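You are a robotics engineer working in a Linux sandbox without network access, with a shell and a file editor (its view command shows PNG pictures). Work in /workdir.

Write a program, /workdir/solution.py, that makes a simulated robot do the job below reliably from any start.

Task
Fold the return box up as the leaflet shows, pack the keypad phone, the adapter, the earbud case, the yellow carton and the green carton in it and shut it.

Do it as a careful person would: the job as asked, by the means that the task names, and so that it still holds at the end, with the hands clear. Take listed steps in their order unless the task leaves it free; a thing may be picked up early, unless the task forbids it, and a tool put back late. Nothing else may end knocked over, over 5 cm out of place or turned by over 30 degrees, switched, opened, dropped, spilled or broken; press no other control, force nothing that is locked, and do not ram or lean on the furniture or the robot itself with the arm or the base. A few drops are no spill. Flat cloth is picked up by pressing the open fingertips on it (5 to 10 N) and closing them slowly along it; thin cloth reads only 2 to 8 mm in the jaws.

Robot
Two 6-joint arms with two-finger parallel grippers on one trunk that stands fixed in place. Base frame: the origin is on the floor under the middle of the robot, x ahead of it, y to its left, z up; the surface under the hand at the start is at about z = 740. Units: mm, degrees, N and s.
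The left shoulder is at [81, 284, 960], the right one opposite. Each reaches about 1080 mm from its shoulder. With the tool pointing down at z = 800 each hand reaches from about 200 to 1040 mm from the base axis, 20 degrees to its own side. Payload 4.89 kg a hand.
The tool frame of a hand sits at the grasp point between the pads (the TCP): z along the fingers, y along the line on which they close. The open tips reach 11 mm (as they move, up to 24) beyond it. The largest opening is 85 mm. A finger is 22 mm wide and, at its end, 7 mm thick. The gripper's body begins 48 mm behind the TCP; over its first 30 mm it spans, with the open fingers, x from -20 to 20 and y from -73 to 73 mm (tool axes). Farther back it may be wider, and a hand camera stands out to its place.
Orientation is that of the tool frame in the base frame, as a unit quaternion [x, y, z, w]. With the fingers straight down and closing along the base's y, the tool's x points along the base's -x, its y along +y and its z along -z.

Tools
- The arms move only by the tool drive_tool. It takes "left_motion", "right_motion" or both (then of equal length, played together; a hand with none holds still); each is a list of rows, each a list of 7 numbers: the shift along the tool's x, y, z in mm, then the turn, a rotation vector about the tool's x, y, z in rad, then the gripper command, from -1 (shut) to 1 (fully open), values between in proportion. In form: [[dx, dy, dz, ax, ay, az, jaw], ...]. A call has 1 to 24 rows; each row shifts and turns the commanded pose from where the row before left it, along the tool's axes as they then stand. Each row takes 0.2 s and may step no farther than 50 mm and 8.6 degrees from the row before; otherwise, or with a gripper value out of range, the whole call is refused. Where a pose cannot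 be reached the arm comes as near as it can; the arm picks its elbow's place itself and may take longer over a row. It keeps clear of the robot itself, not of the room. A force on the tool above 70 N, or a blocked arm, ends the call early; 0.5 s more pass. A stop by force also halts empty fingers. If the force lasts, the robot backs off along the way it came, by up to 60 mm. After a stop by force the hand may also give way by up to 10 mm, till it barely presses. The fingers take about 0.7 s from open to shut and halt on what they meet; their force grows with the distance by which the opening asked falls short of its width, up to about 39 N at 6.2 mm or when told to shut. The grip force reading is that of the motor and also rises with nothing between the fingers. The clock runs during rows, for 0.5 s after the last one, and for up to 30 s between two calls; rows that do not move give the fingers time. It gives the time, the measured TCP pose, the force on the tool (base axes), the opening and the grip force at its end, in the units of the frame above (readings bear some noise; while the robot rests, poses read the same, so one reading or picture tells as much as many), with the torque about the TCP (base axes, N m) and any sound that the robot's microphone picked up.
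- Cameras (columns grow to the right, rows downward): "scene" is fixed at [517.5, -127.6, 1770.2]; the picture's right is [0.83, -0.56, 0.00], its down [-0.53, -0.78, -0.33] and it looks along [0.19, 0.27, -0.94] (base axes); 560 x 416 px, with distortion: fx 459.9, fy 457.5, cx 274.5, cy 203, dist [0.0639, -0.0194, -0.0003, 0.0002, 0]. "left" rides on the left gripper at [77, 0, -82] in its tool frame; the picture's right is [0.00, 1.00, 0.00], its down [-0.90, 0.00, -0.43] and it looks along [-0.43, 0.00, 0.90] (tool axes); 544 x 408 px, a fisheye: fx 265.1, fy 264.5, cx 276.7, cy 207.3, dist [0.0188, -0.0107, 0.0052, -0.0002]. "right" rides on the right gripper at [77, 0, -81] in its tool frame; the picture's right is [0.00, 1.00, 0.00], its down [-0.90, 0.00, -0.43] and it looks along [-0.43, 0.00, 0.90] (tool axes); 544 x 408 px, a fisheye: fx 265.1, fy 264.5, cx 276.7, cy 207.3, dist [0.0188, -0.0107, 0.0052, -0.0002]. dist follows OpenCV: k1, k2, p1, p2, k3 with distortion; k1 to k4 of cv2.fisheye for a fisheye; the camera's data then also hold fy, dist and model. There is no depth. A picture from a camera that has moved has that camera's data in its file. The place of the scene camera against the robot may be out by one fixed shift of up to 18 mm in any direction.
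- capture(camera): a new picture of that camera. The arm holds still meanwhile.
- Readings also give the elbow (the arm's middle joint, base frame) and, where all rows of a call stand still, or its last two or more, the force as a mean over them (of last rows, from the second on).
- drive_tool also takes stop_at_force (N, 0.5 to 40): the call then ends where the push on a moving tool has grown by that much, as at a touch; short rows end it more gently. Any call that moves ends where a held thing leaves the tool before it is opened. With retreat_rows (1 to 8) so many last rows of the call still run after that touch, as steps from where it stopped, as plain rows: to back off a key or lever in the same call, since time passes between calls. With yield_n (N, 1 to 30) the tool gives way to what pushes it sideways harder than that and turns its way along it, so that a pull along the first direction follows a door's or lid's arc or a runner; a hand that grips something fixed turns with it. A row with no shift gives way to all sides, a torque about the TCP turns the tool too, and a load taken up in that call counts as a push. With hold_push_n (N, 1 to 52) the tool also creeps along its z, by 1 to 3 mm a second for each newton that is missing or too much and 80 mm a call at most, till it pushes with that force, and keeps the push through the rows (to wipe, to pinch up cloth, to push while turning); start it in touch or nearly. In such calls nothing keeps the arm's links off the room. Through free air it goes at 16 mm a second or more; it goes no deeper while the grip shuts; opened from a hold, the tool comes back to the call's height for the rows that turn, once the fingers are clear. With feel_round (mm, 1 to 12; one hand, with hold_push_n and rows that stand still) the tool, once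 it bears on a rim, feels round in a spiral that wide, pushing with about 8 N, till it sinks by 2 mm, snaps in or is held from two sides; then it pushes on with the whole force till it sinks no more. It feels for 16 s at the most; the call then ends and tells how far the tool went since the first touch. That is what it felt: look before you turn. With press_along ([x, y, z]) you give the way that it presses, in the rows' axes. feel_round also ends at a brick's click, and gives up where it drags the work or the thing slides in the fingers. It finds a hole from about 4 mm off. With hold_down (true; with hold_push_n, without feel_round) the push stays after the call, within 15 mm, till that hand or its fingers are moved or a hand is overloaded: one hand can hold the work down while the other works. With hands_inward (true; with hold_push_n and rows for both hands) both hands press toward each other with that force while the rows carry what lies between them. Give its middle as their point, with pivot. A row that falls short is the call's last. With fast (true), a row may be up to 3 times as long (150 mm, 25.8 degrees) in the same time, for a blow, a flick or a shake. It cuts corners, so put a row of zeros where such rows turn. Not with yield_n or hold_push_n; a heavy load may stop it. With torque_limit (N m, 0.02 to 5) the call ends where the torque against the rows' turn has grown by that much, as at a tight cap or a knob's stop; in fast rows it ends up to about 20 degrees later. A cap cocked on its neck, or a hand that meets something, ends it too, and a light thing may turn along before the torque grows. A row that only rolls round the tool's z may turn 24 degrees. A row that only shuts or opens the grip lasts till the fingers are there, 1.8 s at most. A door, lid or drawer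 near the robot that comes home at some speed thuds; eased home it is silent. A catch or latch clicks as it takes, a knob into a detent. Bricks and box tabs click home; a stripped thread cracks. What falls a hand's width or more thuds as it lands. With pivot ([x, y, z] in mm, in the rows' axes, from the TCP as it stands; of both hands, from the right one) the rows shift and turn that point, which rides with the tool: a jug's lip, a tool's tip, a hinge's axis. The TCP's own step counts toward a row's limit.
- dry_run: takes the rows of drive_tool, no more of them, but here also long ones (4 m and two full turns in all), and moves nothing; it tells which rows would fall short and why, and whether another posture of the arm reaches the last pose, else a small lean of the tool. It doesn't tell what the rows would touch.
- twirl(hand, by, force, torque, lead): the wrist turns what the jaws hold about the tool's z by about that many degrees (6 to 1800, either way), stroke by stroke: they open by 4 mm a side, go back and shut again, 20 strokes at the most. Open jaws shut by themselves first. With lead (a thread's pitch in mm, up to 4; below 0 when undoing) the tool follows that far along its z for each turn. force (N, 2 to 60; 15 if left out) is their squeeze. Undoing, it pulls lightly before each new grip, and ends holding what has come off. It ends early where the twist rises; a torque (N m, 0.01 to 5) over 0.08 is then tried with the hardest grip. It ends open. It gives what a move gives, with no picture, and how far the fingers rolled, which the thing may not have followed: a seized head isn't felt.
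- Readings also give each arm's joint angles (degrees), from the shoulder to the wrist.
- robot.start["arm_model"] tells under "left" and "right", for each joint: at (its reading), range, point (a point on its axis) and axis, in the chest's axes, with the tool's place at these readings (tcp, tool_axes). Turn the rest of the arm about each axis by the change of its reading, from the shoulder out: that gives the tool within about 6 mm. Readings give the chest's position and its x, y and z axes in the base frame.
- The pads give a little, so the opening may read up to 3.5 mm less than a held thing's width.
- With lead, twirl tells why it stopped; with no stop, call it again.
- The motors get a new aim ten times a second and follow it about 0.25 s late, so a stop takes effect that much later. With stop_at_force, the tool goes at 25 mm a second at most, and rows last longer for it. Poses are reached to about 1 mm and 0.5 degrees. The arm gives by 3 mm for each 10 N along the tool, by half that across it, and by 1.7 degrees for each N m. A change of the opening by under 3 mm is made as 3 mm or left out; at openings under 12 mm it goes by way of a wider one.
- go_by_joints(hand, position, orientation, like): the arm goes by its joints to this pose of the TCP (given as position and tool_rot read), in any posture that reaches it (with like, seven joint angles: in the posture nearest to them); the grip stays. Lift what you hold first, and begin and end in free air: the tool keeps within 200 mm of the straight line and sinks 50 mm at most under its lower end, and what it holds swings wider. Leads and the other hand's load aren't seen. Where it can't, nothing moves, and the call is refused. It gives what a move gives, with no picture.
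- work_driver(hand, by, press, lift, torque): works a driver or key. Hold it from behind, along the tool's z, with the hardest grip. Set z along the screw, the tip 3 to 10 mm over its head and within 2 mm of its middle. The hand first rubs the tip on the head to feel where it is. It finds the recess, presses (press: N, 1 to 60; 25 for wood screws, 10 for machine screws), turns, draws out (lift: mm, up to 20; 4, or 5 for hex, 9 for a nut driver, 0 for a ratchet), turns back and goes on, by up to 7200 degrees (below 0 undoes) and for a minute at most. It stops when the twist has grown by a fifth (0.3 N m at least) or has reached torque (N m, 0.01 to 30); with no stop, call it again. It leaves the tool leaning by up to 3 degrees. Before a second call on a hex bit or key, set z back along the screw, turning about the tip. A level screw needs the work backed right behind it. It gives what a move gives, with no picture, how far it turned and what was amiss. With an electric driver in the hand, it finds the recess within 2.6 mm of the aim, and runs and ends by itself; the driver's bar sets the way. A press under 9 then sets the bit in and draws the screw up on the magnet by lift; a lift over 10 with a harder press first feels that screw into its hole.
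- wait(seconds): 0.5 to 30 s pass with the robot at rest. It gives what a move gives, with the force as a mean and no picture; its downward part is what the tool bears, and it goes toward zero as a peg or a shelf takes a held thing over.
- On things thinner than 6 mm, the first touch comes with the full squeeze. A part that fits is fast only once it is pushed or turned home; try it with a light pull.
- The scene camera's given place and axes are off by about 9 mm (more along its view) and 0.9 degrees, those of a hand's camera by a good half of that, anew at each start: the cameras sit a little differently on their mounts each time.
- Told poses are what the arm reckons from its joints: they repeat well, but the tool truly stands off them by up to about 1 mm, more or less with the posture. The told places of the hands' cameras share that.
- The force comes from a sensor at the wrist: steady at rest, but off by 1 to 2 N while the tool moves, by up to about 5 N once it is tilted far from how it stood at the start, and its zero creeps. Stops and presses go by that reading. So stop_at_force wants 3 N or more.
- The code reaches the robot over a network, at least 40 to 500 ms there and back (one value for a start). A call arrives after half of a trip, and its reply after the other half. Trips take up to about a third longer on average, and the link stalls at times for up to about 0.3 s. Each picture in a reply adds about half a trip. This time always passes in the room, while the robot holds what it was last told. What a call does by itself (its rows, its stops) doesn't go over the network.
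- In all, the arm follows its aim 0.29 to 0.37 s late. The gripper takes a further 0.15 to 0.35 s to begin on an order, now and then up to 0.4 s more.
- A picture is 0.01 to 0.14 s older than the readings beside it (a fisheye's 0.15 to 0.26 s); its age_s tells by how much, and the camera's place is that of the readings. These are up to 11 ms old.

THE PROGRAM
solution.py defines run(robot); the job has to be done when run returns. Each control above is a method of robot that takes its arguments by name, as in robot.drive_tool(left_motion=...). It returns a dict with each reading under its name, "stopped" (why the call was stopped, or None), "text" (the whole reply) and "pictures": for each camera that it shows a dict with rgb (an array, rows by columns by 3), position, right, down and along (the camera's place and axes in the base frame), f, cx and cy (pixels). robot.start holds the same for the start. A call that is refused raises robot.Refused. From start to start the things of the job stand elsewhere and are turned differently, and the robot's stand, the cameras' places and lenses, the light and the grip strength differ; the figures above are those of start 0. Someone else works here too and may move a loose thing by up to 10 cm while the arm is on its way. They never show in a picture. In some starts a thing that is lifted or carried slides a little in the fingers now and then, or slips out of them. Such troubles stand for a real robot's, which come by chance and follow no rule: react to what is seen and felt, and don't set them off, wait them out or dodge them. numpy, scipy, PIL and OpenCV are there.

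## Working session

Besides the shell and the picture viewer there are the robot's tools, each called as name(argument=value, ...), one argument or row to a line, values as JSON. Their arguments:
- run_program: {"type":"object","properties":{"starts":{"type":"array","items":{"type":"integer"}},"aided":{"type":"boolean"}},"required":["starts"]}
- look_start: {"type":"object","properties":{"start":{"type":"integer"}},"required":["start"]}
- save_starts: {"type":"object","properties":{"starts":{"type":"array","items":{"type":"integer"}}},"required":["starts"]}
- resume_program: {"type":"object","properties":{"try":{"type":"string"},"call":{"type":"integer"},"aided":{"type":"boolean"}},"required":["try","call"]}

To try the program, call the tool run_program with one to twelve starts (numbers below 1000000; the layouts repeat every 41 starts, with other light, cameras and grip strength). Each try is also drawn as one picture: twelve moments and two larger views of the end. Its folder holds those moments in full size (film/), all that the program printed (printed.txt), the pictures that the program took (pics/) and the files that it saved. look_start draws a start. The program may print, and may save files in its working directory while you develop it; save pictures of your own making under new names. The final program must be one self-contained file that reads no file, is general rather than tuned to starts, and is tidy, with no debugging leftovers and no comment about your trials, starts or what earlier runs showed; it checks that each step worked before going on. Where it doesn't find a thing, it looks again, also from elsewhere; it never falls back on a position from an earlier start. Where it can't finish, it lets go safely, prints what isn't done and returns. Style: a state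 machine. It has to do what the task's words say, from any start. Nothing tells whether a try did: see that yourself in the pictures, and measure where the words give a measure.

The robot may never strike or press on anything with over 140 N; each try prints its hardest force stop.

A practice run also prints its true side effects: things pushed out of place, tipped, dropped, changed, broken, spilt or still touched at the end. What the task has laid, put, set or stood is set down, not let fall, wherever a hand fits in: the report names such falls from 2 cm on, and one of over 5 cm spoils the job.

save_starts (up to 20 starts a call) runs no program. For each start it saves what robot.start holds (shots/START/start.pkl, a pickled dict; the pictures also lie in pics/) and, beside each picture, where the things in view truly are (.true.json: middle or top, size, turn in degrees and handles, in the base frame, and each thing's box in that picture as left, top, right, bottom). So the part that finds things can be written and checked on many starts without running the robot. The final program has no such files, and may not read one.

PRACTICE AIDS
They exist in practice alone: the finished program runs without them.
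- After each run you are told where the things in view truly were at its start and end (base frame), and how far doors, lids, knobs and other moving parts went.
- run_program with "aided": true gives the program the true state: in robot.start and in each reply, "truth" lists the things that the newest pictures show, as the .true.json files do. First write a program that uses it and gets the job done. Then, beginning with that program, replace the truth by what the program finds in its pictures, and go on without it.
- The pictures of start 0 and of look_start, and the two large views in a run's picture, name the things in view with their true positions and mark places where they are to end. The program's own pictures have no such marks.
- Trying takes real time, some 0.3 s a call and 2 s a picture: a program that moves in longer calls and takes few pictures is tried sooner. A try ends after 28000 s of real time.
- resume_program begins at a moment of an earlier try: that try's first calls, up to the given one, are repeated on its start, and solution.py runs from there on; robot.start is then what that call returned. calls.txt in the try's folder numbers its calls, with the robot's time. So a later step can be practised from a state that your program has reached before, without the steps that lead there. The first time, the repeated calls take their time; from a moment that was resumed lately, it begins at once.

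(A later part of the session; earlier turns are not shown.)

View /workdir/runs/068_start94/film.png

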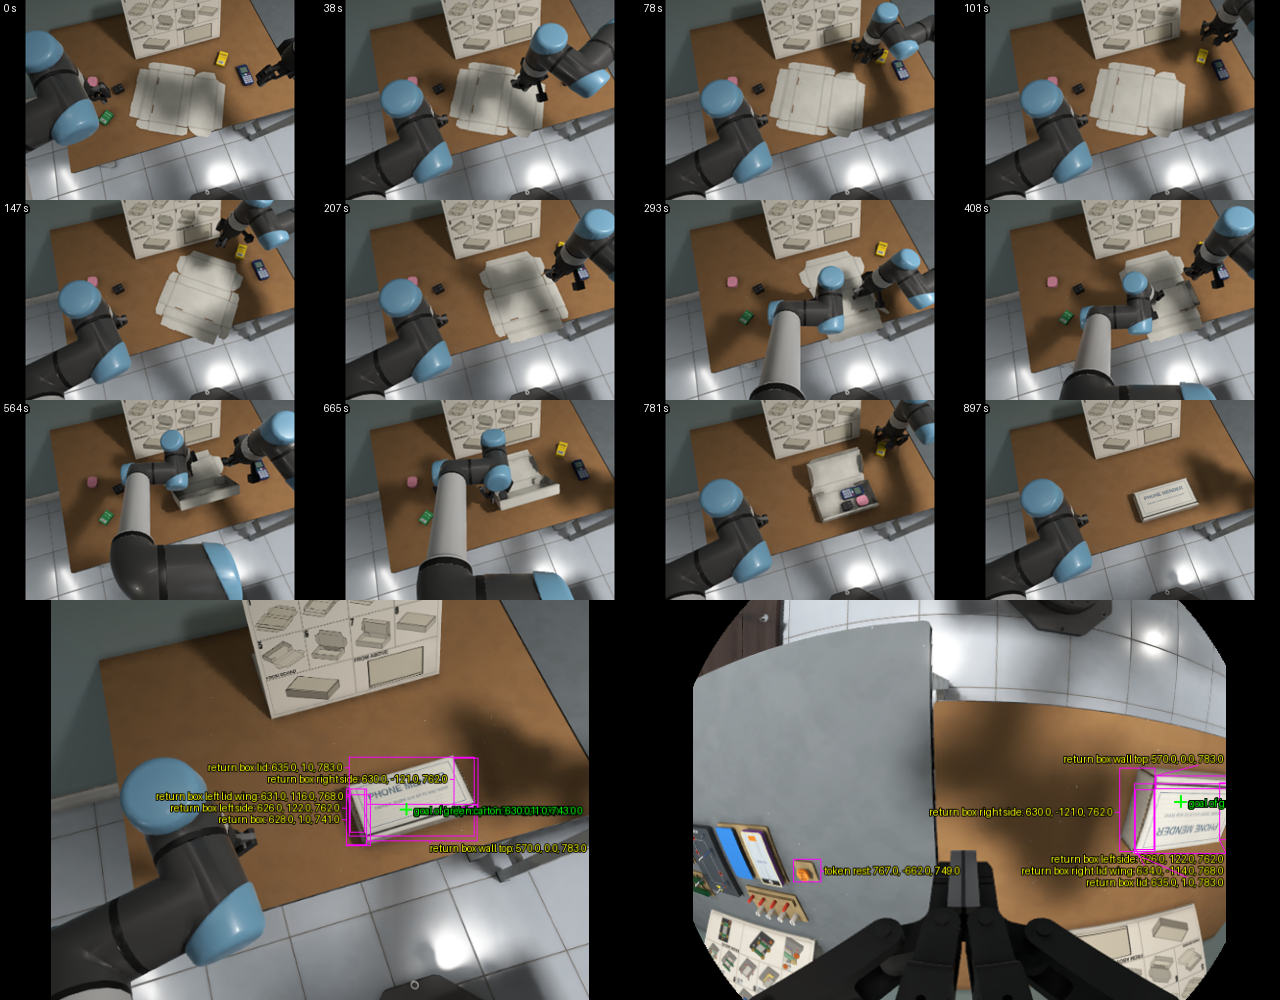

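```bash
cd /workdir && ls && wc -l src/* && cat src/a_base.py
```

```text
build.py
c217.pkl
col.py
crops.py
drop.py
drop_t.py
e1.py
e2.py
ed.py
f.sh
geo.py
ib.py
last.sh
lib0.py
mont.py
mv.py
o41.py
ob.pkl
ob.py
old_survey.py
pics
prim.py
rs.py
runs
shots
show.py
solution.py
src
src_053
src_056
src_059
src_067
st.py
start0
sum.sh
t1.py
tab.py
v
vi.py
vis0.py
vk.py
vm.py
vt.py
vt2.py
vt3.py
vt4.py
vt5.py
x6.py
x7.py
  273 src/a_base.py
  371 src/b_vision.py
  346 src/c_fold.py
  669 src/d_job.py
   78 src/z_dev.py
 1737 total
"""Folds the return box, packs five things in it and shuts it.

Units are mm, degrees, N and s. Places on the box are given in the box frame: the origin lies on the
table under the middle of the bottom, X runs to the right and Y from the front wall toward the lid.
"""
import re
from collections import Counter, namedtuple
from functools import partial
from itertools import product

import cv2
import numpy as np
from scipy.optimize import least_squares
from scipy.spatial.transform import Rotation

UP = np.array([0.0, 0.0, 1.0])
FINGER_TIP = 24.0          # reach of the shut fingertips beyond the TCP
FINGER_HALF = (11.0, 7.0)  # half size of the shut fingertips along the tool's x and y
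FULL_OPENING = 85.0
SIDE_STIFFNESS = 2.7       # N for each mm that the hand gives across the tool
AXIAL_STIFFNESS = 2.0      # the same along the tool

Pose = namedtuple("Pose", "place turn opening")


class Trouble(Exception):
    """A step that did not work."""


def sin(angle):
    return np.sin(np.radians(angle))


def cos(angle):
    return np.cos(np.radians(angle))


def ray(angle):
    return np.stack([cos(angle), sin(angle)], -1)


def wrap(angle, period=360.0):
    return (angle + period / 2) % period - period / 2


def spin_about_z(angle):
    return Rotation.from_rotvec(UP * angle, degrees=True)


TOOL_DOWN = Rotation.from_quat([0, 1, 0, 0])


def attitude(spin=0.0, lean=(0.0, 0.0)):
    """The tool pointing down, its camera spun from the robot's side, its wrist leaning toward (x, y)."""
    return Rotation.from_rotvec([-lean[1], lean[0], 0], degrees=True) * spin_about_z(spin) * TOOL_DOWN


def spin_and_lean(turn):
    """The inverse of attitude, as one array."""
    back = -turn.apply(UP)
    lean = back[:2] / max(np.hypot(*back[:2]), 1e-9) * np.degrees(np.arccos(np.clip(back[2], -1, 1)))
    return np.array([(turn * attitude(0, lean).inv()).as_rotvec(degrees=True) @ back, *lean])


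def tip_reach(opening):
    """How far the fingertips stand beyond the TCP: they swing back as they open."""
    return FINGER_TIP - 0.96 * (56.95 - np.sqrt(57.15 ** 2 - (opening / 2 - 4.9) ** 2))


class Frame:
    """A place and a heading on the table."""

    def __init__(self, x, y, z, yaw):
        self.origin = np.array([x, y, z], float)
        self.yaw = float(yaw)
        self.turn = spin_about_z(yaw)

    def to_base(self, points):
        points = np.asarray(points, float)
        if points.shape[-1] == 2:
            points = np.concatenate([points, 0 * points[..., :1]], -1)
        return points @ self.turn.as_matrix().T + self.origin

    def to_local(self, points):
        return (np.asarray(points, float) - self.origin) @ self.turn.as_matrix()

    def attitude(self, spin=0.0, lean=(0.0, 0.0)):
        """As attitude(), with the camera starting on this frame's -Y side."""
        return self.turn * attitude(spin + 90, lean)

    def finger(self, point, spin=0.0, lean=(0.0, 0.0), rim=(0, 0)):
        """The pose that puts the shut fingertips at point: their middle, or their rim toward (X, Y)."""
        turn = self.attitude(spin, lean)
        toward = turn.inv().apply(self.turn.apply([rim[0], rim[1], 0]))[:2]
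        tip = np.where(np.abs(toward) > 0.5, np.sign(toward), 0) * FINGER_HALF
        return Pose(self.to_base(point) - turn.apply([*tip, FINGER_TIP]), turn, 0.0)

    def jaws(self, x, front, rear, side):
        """The pose that puts the two fingertips at front and rear, both (Y, z), with the camera on side."""
        front, rear = np.array(front, float), np.array(rear, float)
        across = rear - front
        opening = np.hypot(*across)
        turn = self.attitude(90 * side, (0, -np.degrees(np.arctan2(across[1], across[0]))))
        middle = self.to_base([x, *(front + rear) / 2])
        return Pose(middle - turn.apply(UP * tip_reach(opening)), turn, opening)


def shifted(pose, shift):
    return pose._replace(place=pose.place + np.asarray(shift, float))


class Arm:
    """One arm: its readings, and the pose that it was last told to take."""

    def __init__(self, rig, name, side):
        self.rig, self.name, self.side = rig, name, side
        self.shoulder = np.array([60.0, -420 * side, 1020])  # the point about which the stretched arm swings
        self.aim = self.pose._replace(opening=FULL_OPENING if self.width > 80 else self.width * (self.width > 2))
        self.holding_down = False
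        self.load = None  # the item that is being carried

    @property
    def pose(self):
        reading = self.rig.reading
        return Pose(np.array(reading[self.name + "_position"], float),
                    Rotation.from_quat(reading[self.name + "_tool_rot"]), self.width)

    @property
    def width(self):
        return float(self.rig.reading[self.name + "_gripper_width"])

    @property
    def force(self):
        return np.array(self.rig.reading[self.name + "_wrist_force"], float)

    def take_aim_from_reading(self):
        self.aim = self.pose._replace(opening=self.aim.opening)

    def reach_margin(self, pose):
        """How far short of full stretch the arm stays at this pose."""
        return 925 - np.linalg.norm(pose.place - pose.turn.apply(UP * 250) - self.shoulder)

    def within_reach(self, pose):
        """The pose, drawn in toward the shoulder as far as need be."""
        inward = (self.shoulder - pose.place) * [1, 1, 0]
        return shifted(pose, inward / np.linalg.norm(inward) * max(0, 15 - self.reach_margin(pose)))

    def move(self, *poses, **options):
        return self.rig.move({self: list(poses)}, **options)

    def travel(self, *poses):
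        self.rig.travel({self: list(poses)})

    def grip(self, opening):
        self.move(self.aim._replace(opening=opening))

    def lift(self, height, shift=(0, 0, 0)):
        """Goes straight up off whatever the hand presses on, then by shift."""
        self.take_aim_from_reading()
        top = shifted(self.aim, UP * height)
        self.holding_down = False
        self.move(top)
        self.take_aim_from_reading()
        if np.any(shift) or top.place[2] - self.aim.place[2] > 30:
            self.travel(shifted(top, shift))

    def touch(self, pose, force=4):
        """Moves toward pose till the hand meets something; tells whether it did."""
        return self.move(pose, stop_at_force=force)

    def hold_down(self, force):
        down = self.aim.turn.inv().apply(-UP)
        self.move(self.aim, dwell=6, hold_push_n=force, hold_down=True, press_along=[float(v) for v in down])
        self.holding_down = True


class Rig:
    """The robot: turns poses into rows for drive_tool and keeps the newest reading."""

    def __init__(self, robot):
        self.robot = robot
        self.reading = robot.start
        self.clicks = 0
        self.left, self.right = Arm(self, "left", -1), Arm(self, "right", 1)
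        self.arms = (self.left, self.right)

    def arm(self, side):
        return self.right if side > 0 else self.left

    def note(self, reply):
        self.reading = reply
        self.clicks += sum(line.count("click") for line in reply["text"].split("\n") if line.startswith("heard"))
        return reply

    def wait(self, seconds):
        self.note(self.robot.wait(seconds=seconds))

    @staticmethod
    def row(start, end):
        return [float(value) for value in (*start.turn.inv().apply(end.place - start.place),
                                           *(start.turn.inv() * end.turn).as_rotvec(),
                                           np.clip(2 * end.opening / FULL_OPENING - 1, -1, 1))]

    @staticmethod
    def stations(paths, step):
        """For each arm, the poses at which its rows end."""
        stations = {arm: [] for arm in paths}
        for k in range(len(next(iter(paths.values())))):
            legs = {arm: (path[k - 1] if k else arm.aim, path[k]) for arm, path in paths.items()}
            spins = {arm: (a.turn.inv() * b.turn).as_rotvec() for arm, (a, b) in legs.items()}
            count = max(*(np.linalg.norm(b.place - a.place) / step for a, b in legs.values()),
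                        *(np.degrees(np.linalg.norm(spin)) / 8.4 for spin in spins.values()), 1)
            for arm, (a, b) in legs.items():
                stations[arm] += [Pose(a.place + part * (b.place - a.place),
                                       a.turn * Rotation.from_rotvec(part * spins[arm]), b.opening)
                                  for part in np.linspace(0, 1, int(np.ceil(count - 1e-6)) + 1)[1:]]
        return stations

    def move(self, paths, step=48.0, dwell=0, **options):
        """Moves the arms together through their poses; tells whether a touch ended the move."""
        ahead = {arm: [*path, *path[-1:] * dwell] for arm, path in paths.items()}
        while all(ahead.values()):
            ahead = self.stations(ahead, step)
            motions = {arm.name + "_motion": [self.row(*leg) for leg in zip([arm.aim, *path], path[:24])]
                       for arm, path in ahead.items()}
            reply = self.note(self.robot.drive_tool(**motions, **options))
            stopped, short = reply["stopped"] or "", "out of reach" in reply["text"]
            row = re.search(r"row (\d+)", stopped)
            for arm, path in ahead.items():
                done = min(int(row[1]) if row else 24, len(path))
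                line = path[done - 1].place - arm.aim.place
                if "on the row's line" in stopped and len(paths[arm]) == 1 and line @ line > 0.01:
                    part = (arm.pose.place - arm.aim.place) @ line / (line @ line)
                    arm.aim = path[done - 1]._replace(place=arm.aim.place + part * line)
                else:
                    arm.aim = path[done - 1]
                    if stopped or short or "hold_push_n" in options:
                        arm.take_aim_from_reading()
                ahead[arm] = path[done:]
            if short:
                raise Trouble("a pose is out of reach")
            if "left the tool" in stopped:
                for arm in paths:
                    if arm.load:
                        raise Trouble(f"the {arm.load.name} slipped out of the fingers")
            elif stopped:
                if "stop_at_force" not in options:
                    raise Trouble("the arm was stopped: " + stopped)
                return True
        return False

    def travel(self, paths):
        """Moves through free air, the wrists spinning the way that keeps them off their ends."""
        fine = {arm: [] for arm in paths}
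        for k in range(len(next(iter(paths.values())))):
            legs = {arm: (path[k - 1] if k else arm.aim, path[k]) for arm, path in paths.items()}
            angles = {arm: (spin_and_lean(a.turn), spin_and_lean(b.turn)) for arm, (a, b) in legs.items()}
            count = max(*(np.linalg.norm(b.place - a.place) / 47 for a, b in legs.values()),
                        *(np.linalg.norm(b - a) / 8 for a, b in angles.values()), 1)
            for part in np.linspace(0, 1, int(np.ceil(count)) + 1)[1:]:
                for arm, (a, b) in legs.items():
                    spin, *lean = angles[arm][0] + part * (angles[arm][1] - angles[arm][0])
                    fine[arm].append(Pose(a.place + part * (b.place - a.place), attitude(spin, lean), b.opening))
        self.move(fine)
        for arm in paths:
            miss = arm.pose.place - arm.aim.place
            twist = (arm.pose.turn * arm.aim.turn.inv()).as_rotvec()
            if np.linalg.norm(miss) > 1.5 or np.degrees(np.linalg.norm(twist)) > 0.7:
                arm.take_aim_from_reading()
            else:
                arm.aim = Pose(arm.aim.place + miss / 2, Rotation.from_rotvec(twist / 2) * arm.aim.turn,
                               arm.aim.opening)
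```

```bash
cd /workdir && cat src/b_vision.py
```

```text
# ---------------------------------------------------------------------------------------------- seeing

TABLE_Z = 740.0
CARD = 3.0   # thickness of the card
CELL = 4.0   # size of a cell of the table's map
GRID = np.stack(np.meshgrid(np.arange(200, 1400, CELL), np.arange(-720, 720, CELL), indexing="ij"), -1)
MOUNT_SPREAD = np.array([5.0, 5.0, 5.0, 0.6, 0.6, 0.6])  # how far off a hand's camera may sit, and be turned

# The rims of the box's panels on its right half, from front to back, and how high each stands.
RIMS = {
    "inner wall": ([(0, -146.5), (49, -146.5), (51, -149.2), (84, -149.2), (86, -146.5), (115.3, -146.5),
                    (117.8, -109.3)], CARD),
    "front ear": ([(123.7, -109.3), (150.5, -109.3), (160.3, -89), (160.3, -57.5)], CARD),
    "side": ([(161.8, -57.5), (161.8, 57.5)], CARD),
    "back ear": ([(160.3, 57.5), (160.3, 86), (150.5, 106), (123.7, 106)], CARD),
    "wing": ([(118, 108), (128, 111), (138, 121), (150, 144), (150, 194), (118, 206)], CARD),
    "flap": ([(111.5, 213), (101.5, 246), (0, 246)], CARD),
    "flat front wall": ([(122.3, -101), (122.3, -66)], CARD),
    "flat back wall": ([(121.6, 66), (121.6, 101)], CARD),
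    "raised front": ([(0, -61.4), (120, -61.4)], 44.3),
    "raised side": ([(121.4, -55), (121.4, 55)], 41.7),
    "raised wing": ([(111.3, 140), (111.3, 194)], 33.5),
    "raised flap": ([(101.5, 233.2), (0, 233.2)], 27.8),
}
FLAT_BLANK = ("inner wall", "front ear", "side", "back ear", "wing", "flap")
BLANK_SHAPE = np.array([point for name in FLAT_BLANK for point in RIMS[name][0]], float)
BLANK_SHAPE = np.concatenate([BLANK_SHAPE, BLANK_SHAPE[::-1] * [-1, 1]])

CARD_EDGES = (("card", "table"),)

Outline = namedtuple("Outline", "points normals heights")


def outline_of(lines, spacing, margin):
    """Evenly spread points along (corners, height) lines that run counterclockwise round a thing."""
    parts = []
    for corners, height in lines:
        for a, b in zip(np.array(corners[:-1], float), np.array(corners[1:], float)):
            length = np.linalg.norm(b - a)
            if length > 2 * margin:
                along, count = (b - a) / length, max(1, round((length - 2 * margin) / spacing))
                parts += [(a + along * (margin + (length - 2 * margin) * (k + 0.5) / count),
                           (along[1], -along[0]), height) for k in range(count)]
    return Outline(*map(np.array, zip(*parts)))


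def both(*names):
    """These rims on the left and on the right."""
    return set(product(names, (-1, 1)))


def own(arm, *names):
    """These rims on the arm's side."""
    return set(product(names, [arm.side]))


def box_outline(rims):
    lines = [([(x * side, y) for x, y in RIMS[name][0][::side]], RIMS[name][1]) for name, side in sorted(rims)]
    return outline_of(lines, 5.0, 2.0)


def rounded_shape(size, radius):
    """The corners of a rectangle with rounded corners, counterclockwise."""
    return np.array([(np.array(size[:2]) / 2 - radius) * np.sign(ray(45 + quarter)) + radius * ray(quarter + angle)
                     for quarter in range(0, 360, 90) for angle in np.linspace(0, 90, 2 + int(radius / 4))])


def patch(xs, ys, zs=(0,)):
    return np.array([[(x, y, z) for x in xs for y in ys for z in zs]], float)


def on_map(*shapes, margin=0.0):
    """The cells of the table's map that these polygons cover, grown by margin."""
    cells = np.zeros(GRID.shape[:2], np.uint8)
    for shape in shapes:
        cv2.fillPoly(cells, [np.round((shape[:, 1::-1] - GRID[0, 0, ::-1]) / CELL).astype(np.int32)], 1)
    return distance_to(cells > 0) <= margin


def distance_to(cells):
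    return CELL * cv2.distanceTransform(np.uint8(~cells), cv2.DIST_L2, cv2.DIST_MASK_PRECISE)


class Picture:
    """A picture of a hand's camera. Its colours are told against the table's, which cancels tint and shade."""

    def __init__(self, data, mount):
        self.mount = mount
        self.place = np.array(data["position"], float)
        self.axes = np.array([data["right"], data["down"], data["along"]], float)
        self.focal, self.centre = np.array([data["f"], data["fy"]]), np.array([data["cx"], data["cy"]])
        self.dist = np.array(data["dist"][:4], float)
        self.rgb = np.float32(data["rgb"])
        logs = np.log(cv2.GaussianBlur(self.rgb, (0, 0), 0.7) + 4)
        red, blue, light = logs[..., 0] - logs[..., 1], logs[..., 2] - logs[..., 1], logs.mean(-1)
        brown = (red > 0.12) & (red < 0.6) & (blue < -0.22) & (blue > -0.9) & (light > 3.8)
        if brown.sum() < 1500:
            raise Trouble("a picture shows no table")
        red, blue, light = (layer - np.median(layer[brown]) for layer in (red, blue, light))
        rows, columns = np.indices(light.shape)
        clear = np.hypot(columns - self.centre[0], rows - self.centre[1]) < 1.07 * self.focal[0]
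        clear[[0, -1]] = clear[:, [0, -1]] = False
        table = np.float32((np.hypot(red / 0.12, blue / 0.18) < 1) & (light > -1.5) & clear)
        grey = (abs(red + 0.28) < 0.15) & (abs(blue - 0.37) < 0.18)
        shade = cv2.blur(table * light, (41, 41)) / (cv2.blur(table, (41, 41)) + 0.01)
        dark = ((grey & (light - shade < -0.1)) | (light < -1.3)) & (table == 0)
        _, blobs = cv2.connectedComponents(np.uint8(dark | ~clear))
        fingers = (blobs == blobs[0, 0]) & (rows > self.centre[1] + 30)
        glossy = grey & (light - shade < 0.35)
        red_clipped = (self.rgb[..., 0] > 250) & (self.rgb[..., 1] < 240)
        kinds = {
            "table": table > 0,
            "thing": table == 0,
            "card": grey & (light > -0.55),
            "green": (red < -0.48) & (blue < 0.3),
            "yellow": (red < -0.06) & (red > -0.42) & (blue < -0.16) & (light - shade > -0.6),
            "pink": (red > -0.1) & (blue > 0.33) & (light > -0.5) | red_clipped & (blue > 0.45),
            "blue": (red < -0.25) & (blue > 0.58),
            "black": (dark | glossy) & ~fingers & (blue < 0.58) & (red > -0.48),
            "bright mark": np.clip(cv2.blur(cv2.morphologyEx(light, cv2.MORPH_TOPHAT, np.ones((7, 7))), (3, 3)) / 0.3, 0, 1),
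        }
        self.kinds = {name: np.float32(kind * clear) for name, kind in kinds.items()}
        self.kinds |= {"not " + name: clear - kind for name, kind in self.kinds.items()}
        self.kinds |= {"darker": (0.5 - 2 * light) * clear, "lighter": (0.5 + 2 * light) * clear}

    def project(self, points, mount=None):
        mount = self.mount if mount is None else mount
        turn = Rotation.from_rotvec(mount[3:], degrees=True).as_matrix()
        x, y, z = np.moveaxis(((points - self.place) @ self.axes.T - mount[:3]) @ turn, -1, 0)
        radius = np.hypot(x, y) + 1e-9
        angle = np.minimum(np.arctan2(radius, z), 1.5)
        scale = angle * np.polyval([*self.dist[::-1], 1], angle ** 2) / radius
        return np.stack([x * scale, y * scale], -1) * self.focal + self.centre

    @staticmethod
    def read(layer, pixels):
        return cv2.remap(layer, np.float32(pixels), None, cv2.INTER_LINEAR)

    def shows(self, kind, points):
        """How much each of these points (rows by columns by 3) looks like that kind of surface."""
        return self.read(self.kinds[kind], self.project(points))

    def mapped(self, kind, height):
        return self.shows(kind, np.dstack([GRID, np.full(GRID.shape[:2], TABLE_Z + height)]))

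    def silhouette(self, outline, frame):
        """The outline as it is seen from here: the foot of the faces in view and the top of the others."""
        facing = ((frame.to_local(self.place)[:2] - outline.points) * outline.normals).sum(-1) > 0
        return np.column_stack([outline.points, np.where(facing, 0, outline.heights)])

    def edges(self, outline, frame, contrasts, reach):
        """Looks across the outline, within reach pixels, for a step between an (inside, outside) pair of kinds."""
        points = self.silhouette(outline, frame)
        normals = np.column_stack([outline.normals, 0 * outline.heights])
        pixels = self.project(frame.to_base(points))
        along = self.project(frame.to_base(points + np.cross(UP, normals))) - pixels
        across = np.stack([-along[:, 1], along[:, 0]], -1) / (np.linalg.norm(along, axis=1, keepdims=True) + 1e-9)
        across *= np.sign(((self.project(frame.to_base(points + normals)) - pixels) * across).sum(-1))[:, None]
        steps = np.arange(-2 * reach - 14, 2 * reach + 15) / 2
        lines = pixels[:, None] + steps[:, None] * across[:, None]
        middle, depths = np.arange(14, len(steps) - 14), np.arange(4, 8)[:, None]
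        near = np.min([np.where(self.read(self.kinds[inside], lines)[:, middle - depths].mean(1)
                                + self.read(self.kinds[outside], lines)[:, middle + depths].mean(1) > 1.6,
                                abs(steps[middle]) + 100 * rank, np.inf)
                       for rank, (inside, outside) in enumerate(contrasts)], 0)
        found = np.flatnonzero(np.isfinite(near.min(1)))
        colours, at = self.read(self.rgb, lines)[found], middle[near[found].argmin(1)]
        for _ in range(3):
            window = np.take_along_axis(colours, (at[:, None] + np.arange(-6, 7))[..., None], 1)
            within, beyond = window[:, :2].mean(1), window[:, -2:].mean(1)
            contrast = within - beyond
            share = ((window - beyond[:, None]) * contrast[:, None]).sum(-1) / ((contrast ** 2).sum(-1)[:, None] + 1)
            offset = steps[at] + (np.clip(share, 0, 1).sum(1) - 6.5) / 2
            at = np.clip(np.round(2 * (offset - steps[0])).astype(int), 6, len(steps) - 7)
        return found, points[found], pixels[found] + offset[:, None] * across[found], across[found]


def fit_outline(pictures, outline, frame, contrasts=CARD_EDGES, reaches=(10, 5, 3, 2), calibrate=False):
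    """Moves frame till the outline lies on the pictures' edges; with calibrate, corrects the cameras too.

    Returns the frame, and for each point of the outline whether an edge was seen right on it.
    """
    mounts = list({id(picture.mount): picture.mount for picture in pictures}.values()) if calibrate else []
    slots = {id(mount): slice(3 + 6 * k, 9 + 6 * k) for k, mount in enumerate(mounts)}
    guess = np.array([*frame.origin[:2], frame.yaw])
    values = np.concatenate([guess, *mounts])
    for reach in reaches:
        edges = [picture.edges(outline, frame, contrasts, reach) for picture in pictures]

        def misses(trial):
            moved = Frame(*trial[:2], frame.origin[2], trial[2])
            return [((picture.project(moved.to_base(points), trial[slots[id(picture.mount)]] if calibrate else None)
                      - pixels) * across).sum(-1) for picture, (_, points, pixels, across) in zip(pictures, edges)]

        def errors(trial):
            return np.concatenate([*misses(trial), (trial[:3] - guess) / 50,
                                   *(trial[slot] / MOUNT_SPREAD for slot in slots.values())])

        values = least_squares(errors, values, loss="cauchy", f_scale=reach / 4, x_scale="jac", max_nfev=15).x
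        frame = Frame(*values[:2], frame.origin[2], wrap(values[2]))
        for mount in mounts:
            mount[:] = values[slots[id(mount)]]
    seen = np.zeros(len(outline.points), bool)
    for (found, *_), miss in zip(edges, misses(values)):
        seen[found[abs(miss) < 0.65 * reaches[-1]]] = True
    return frame, seen


def pins_down(outline, seen):
    """How many points' worth of edge were seen across the direction in which a fit is least sure."""
    return np.linalg.eigvalsh(outline.normals[seen].T @ outline.normals[seen])[0]


def share_bare(pictures, outline, frame):
    """How much of the rim in view shows bare table, which speaks against the box being there."""
    normals = np.column_stack([outline.normals, 0 * outline.heights])
    table, card = (sum(picture.shows(kind, frame.to_base(picture.silhouette(outline, frame) - 4 * normals)[None]).sum()
                       for picture in pictures) for kind in ("table", "card"))
    return table / (table + card + 1)


def sweep_for_box(pictures, outline, frame):
    """The place round about frame at which the outline best parts card from table."""
    shifts = np.array([(x, y, 0) for x in range(-120, 121, 8) for y in range(-120, 121, 8)])
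    normals = np.column_stack([outline.normals, 0 * outline.heights])
    trials = []
    for yaw in frame.yaw + np.arange(-40, 41, 4):
        turned, score = Frame(*frame.origin, yaw), 0
        for picture in pictures[-4:]:
            rim = picture.silhouette(outline, turned)
            inner, outer = (turned.to_base(rim + depth * normals)[::3] + shifts[:, None] for depth in (-8, 8))
            score += (picture.shows("card", inner) * picture.shows("table", outer)).sum(1)
        trials.append((score.max(), Frame(*(frame.origin + shifts[score.argmax()]), yaw)))
    return max(trials, key=lambda trial: trial[0])[1]


def search_blank(pictures):
    """Finds the flat blank anywhere on the table; returns its frame and the share of its rim that was seen."""
    table, card = (sum(picture.mapped(kind, CARD) for picture in pictures) for kind in ("table", "card"))
    table, card = (layer / np.maximum(table + card, 1) for layer in (table, card))
    half = int(300 / CELL)
    best = []
    for yaw in range(-180, 180, 4):
        inside = np.zeros((2 * half + 1, 2 * half + 1), np.uint8)
        corners = Frame(0, 0, 0, yaw).to_base(BLANK_SHAPE)[:, 1::-1] / CELL + half
        cv2.fillPoly(inside, [np.round(corners).astype(np.int32)], 1)
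        ring = np.float32(cv2.dilate(inside, np.ones((7, 7))) - inside)
        inside = np.float32(inside) / inside.sum()
        score = (cv2.filter2D(table, -1, ring / ring.sum() - 6 * inside, borderType=cv2.BORDER_CONSTANT)
                 + cv2.filter2D(card, -1, inside / 2, borderType=cv2.BORDER_CONSTANT))
        best.append((score.max(), yaw, GRID[np.unravel_index(score.argmax(), score.shape)]))
    first = max(best, key=lambda entry: entry[0])
    second = max((entry for entry in best if abs(wrap(entry[1] - first[1])) > 150), key=lambda entry: entry[0])
    outline = box_outline(both(*FLAT_BLANK))
    fits = [max((fit_outline([picture], outline, Frame(*place, TABLE_Z, yaw))
                 for picture in pictures), key=lambda fit: fit[1].sum()) for _, yaw, place in (first, second)]
    frame, seen = max(fits, key=lambda fit: fit[1].sum())
    return frame, seen.mean()


class Item:
    """A thing to be packed: its looks, its place in the box, and where it was last seen."""

    def __init__(self, name, size, radius, colour, grip_axis, berth, berth_closing, marks=None):
        self.name, self.size, self.colour = name, size, colour
        self.marks = marks  # points of its top that are bright, and points that are plain
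        self.grip_axis, self.berth, self.berth_closing = grip_axis, berth, berth_closing
        self.berth_yaw = berth_closing + 90 * grip_axis
        self.shape = rounded_shape(size, radius)
        self.outline = outline_of([([*self.shape, self.shape[0]], size[2] - radius / 8)], 3.0, 1.0)
        self.contrasts = (("thing", "table"), ("darker", "lighter") if colour == "black" else (colour, "not " + colour))
        self.frame = None
        self.packed = False
        self.attempts = 0  # at gripping it where it lies

    def footprint(self):
        return self.frame.to_base(self.shape)

    def berth_in(self, box):
        return Frame(*box.to_base((*self.berth, CARD)), box.yaw + self.berth_yaw)

    def lies_in_berth(self, box):
        """Whether it stands out of its berth by no more than the others can spare."""
        spread = [abs(box.to_local(frame.to_base(self.shape))[:, :2] - self.berth).max(0)
                  for frame in (self.frame, self.berth_in(box))]
        return (spread[0] - spread[1] < (10, 8)).all()

    def shows_marks(self, picture, frame, shifts):
        """For each shift of the frame, how plainly the item's marks show, either way round; 0 if it has none."""
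        if not self.marks:
            return np.zeros(len(shifts))
        bright, plain = ([picture.shows("bright mark", frame.to_base(np.concatenate(points, 1) * [1, way, 1])
                                        + shifts[:, None]).mean(1) for way in (-1, 1)] for points in self.marks)
        return np.maximum(np.subtract(bright, plain).max(0), 0)

    def fit(self, picture, frame):
        """The item's frame near this one, and the share of its outline that bears the fit out."""
        reach = int(np.clip(round(3.4 * picture.focal[0] / np.linalg.norm(picture.place - frame.origin)), 2, 5))
        contrasts = self.contrasts[:1] if self.colour == "black" else self.contrasts  # shadows would mislead it
        frame, seen = fit_outline([picture], self.outline, frame, contrasts, (reach + 2, reach, reach))
        rim = picture.silhouette(self.outline, frame)
        rim[:, :2] -= 5 * self.outline.normals
        tinted = picture.shows(self.colour, frame.to_base(rim)[None]).mean()
        worst_side = min(seen[self.outline.normals @ ray(angle) > 0.7].mean() for angle in range(0, 360, 90))
        marked, = self.shows_marks(picture, frame, np.zeros((1, 3)))
        return frame, max((2 * seen.mean() + worst_side) / 3, marked) * (tinted > 0.25)

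    def clues(self, picture, region, floor):
        """Places in this region of the map at which the item's colour shows."""
        patches = np.uint8((picture.mapped(self.colour, floor - TABLE_Z + self.size[2] / 2) > 0.5) & region)
        patches = cv2.morphologyEx(patches, cv2.MORPH_CLOSE, np.ones((3, 3)))
        _, labels, stats, middles = cv2.connectedComponentsWithStats(patches)
        areas = stats[:, cv2.CC_STAT_AREA] * CELL ** 2 / (self.size[0] * self.size[1])
        for label in range(1, len(areas)):
            if 0.2 < areas[label] < 3:
                yield GRID[0, 0] + CELL * middles[label, ::-1]
            if areas[label] > 1.5 and self.colour == "black" and region.mean() < 0.03:  # it may lie in a shadow
                yield from GRID[::8, ::8][cv2.dilate(np.uint8(labels == label), np.ones((3, 3)))[::8, ::8] > 0]

    def sweep(self, picture, around, spacing, turns):
        """Tries the outline in a lattice of places and at these turns; returns the best score and its frame."""
        shifts = spacing * patch(range(-6, 7), range(-6, 7))[0]
        normals = np.column_stack([self.outline.normals, 0 * self.outline.heights])
        trials = []
        for turn in turns:
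            frame = Frame(*around.origin, around.yaw + turn)
            rim = picture.silhouette(self.outline, frame)
            inner, outer = (picture.project(frame.to_base(rim + depth * normals)[::2] + shifts[:, None])
                            for depth in (-2.5, 3.5))
            steps = [picture.read(picture.kinds[inside], inner) + picture.read(picture.kinds[outside], outer) - 1
                     for inside, outside in self.contrasts]
            score = ((np.clip(steps, -1, 1).sum(0) + picture.read(picture.kinds[self.colour], inner)).mean(1)
                     + 2 * self.shows_marks(picture, frame, shifts))
            trials.append((score.max(), Frame(*(frame.origin + shifts[score.argmax()]), frame.yaw)))
        return max(trials, key=lambda trial: trial[0])

    def search(self, picture, region, floor=TABLE_Z):
        """The best fit within this region of the map, and its score."""
        guesses = sorted((self.sweep(picture, Frame(*clue, floor, 0), 3, range(0, 180, 9))
                          for clue in self.clues(picture, region, floor)), key=lambda guess: -guess[0])
        fits = [self.fit(picture, self.sweep(picture, guess, 1, quarter + np.arange(-6, 7, 3))[1])
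                for _, guess in guesses[:4] for quarter in (0, 90)]
        return max(fits, key=lambda fit: round(fit[1], 2), default=(None, 0.0))


def things_to_pack():
    """In the order of packing. Those of the back row are gripped across the box, those of the front row along it."""
    prongs_and_print = ([patch((-6.4, 6.4), (5.5, 9.5, 13.5, 17.5), (18,)), patch((-9, -3, 3, 9), (-11,), (18,))],
                        [patch((-13, 0, 13), (7, 16), (18,)), patch((-6.4, 6.4), (-4, 0), (18,))])
    return [Item("keypad phone", (44, 98, 17), 7, "blue", 0, (48, 27), 90),
            Item("adapter", (36, 44, 18), 4, "black", 1, (3, -22), 0, prongs_and_print),
            Item("earbud case", (48, 42, 18), 15, "pink", 0, (71, -22), 0),
            Item("yellow carton", (38, 72, 18), 1, "yellow", 0, (-55, 29), 90),
            Item("green carton", (38, 56, 17), 1, "green", 1, (-67, -21), 0)]


def table_top(pictures, blank):
    """The cells of the map that are table, bare or under the blank or a small thing, and the x of its near edge."""
    bare = np.uint8(np.max([picture.mapped("table", 0) for picture in pictures], 0) > 0.5)
    bare = cv2.morphologyEx(cv2.morphologyEx(bare, cv2.MORPH_CLOSE, np.ones((3, 3))), cv2.MORPH_OPEN, np.ones((3, 3)))
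    _, labels, stats, _ = cv2.connectedComponentsWithStats(bare)
    bare = np.isin(labels, 1 + np.flatnonzero(stats[1:, cv2.CC_STAT_AREA] * CELL ** 2 > 30000))
    columns = bare.any(0) & (abs(GRID[0, :, 1]) < 450)
    if not columns.any():
        raise Trouble("the table isn't in view")
    edge = np.percentile(GRID[bare[:, columns].argmax(0), 0, 0], 25)
    top = np.uint8(bare | on_map(blank, margin=8))
    top = cv2.morphologyEx(top, cv2.MORPH_CLOSE, cv2.getStructuringElement(cv2.MORPH_ELLIPSE, (21, 21)))
    return (top > 0) & (GRID[..., 0] >= edge), edge
```

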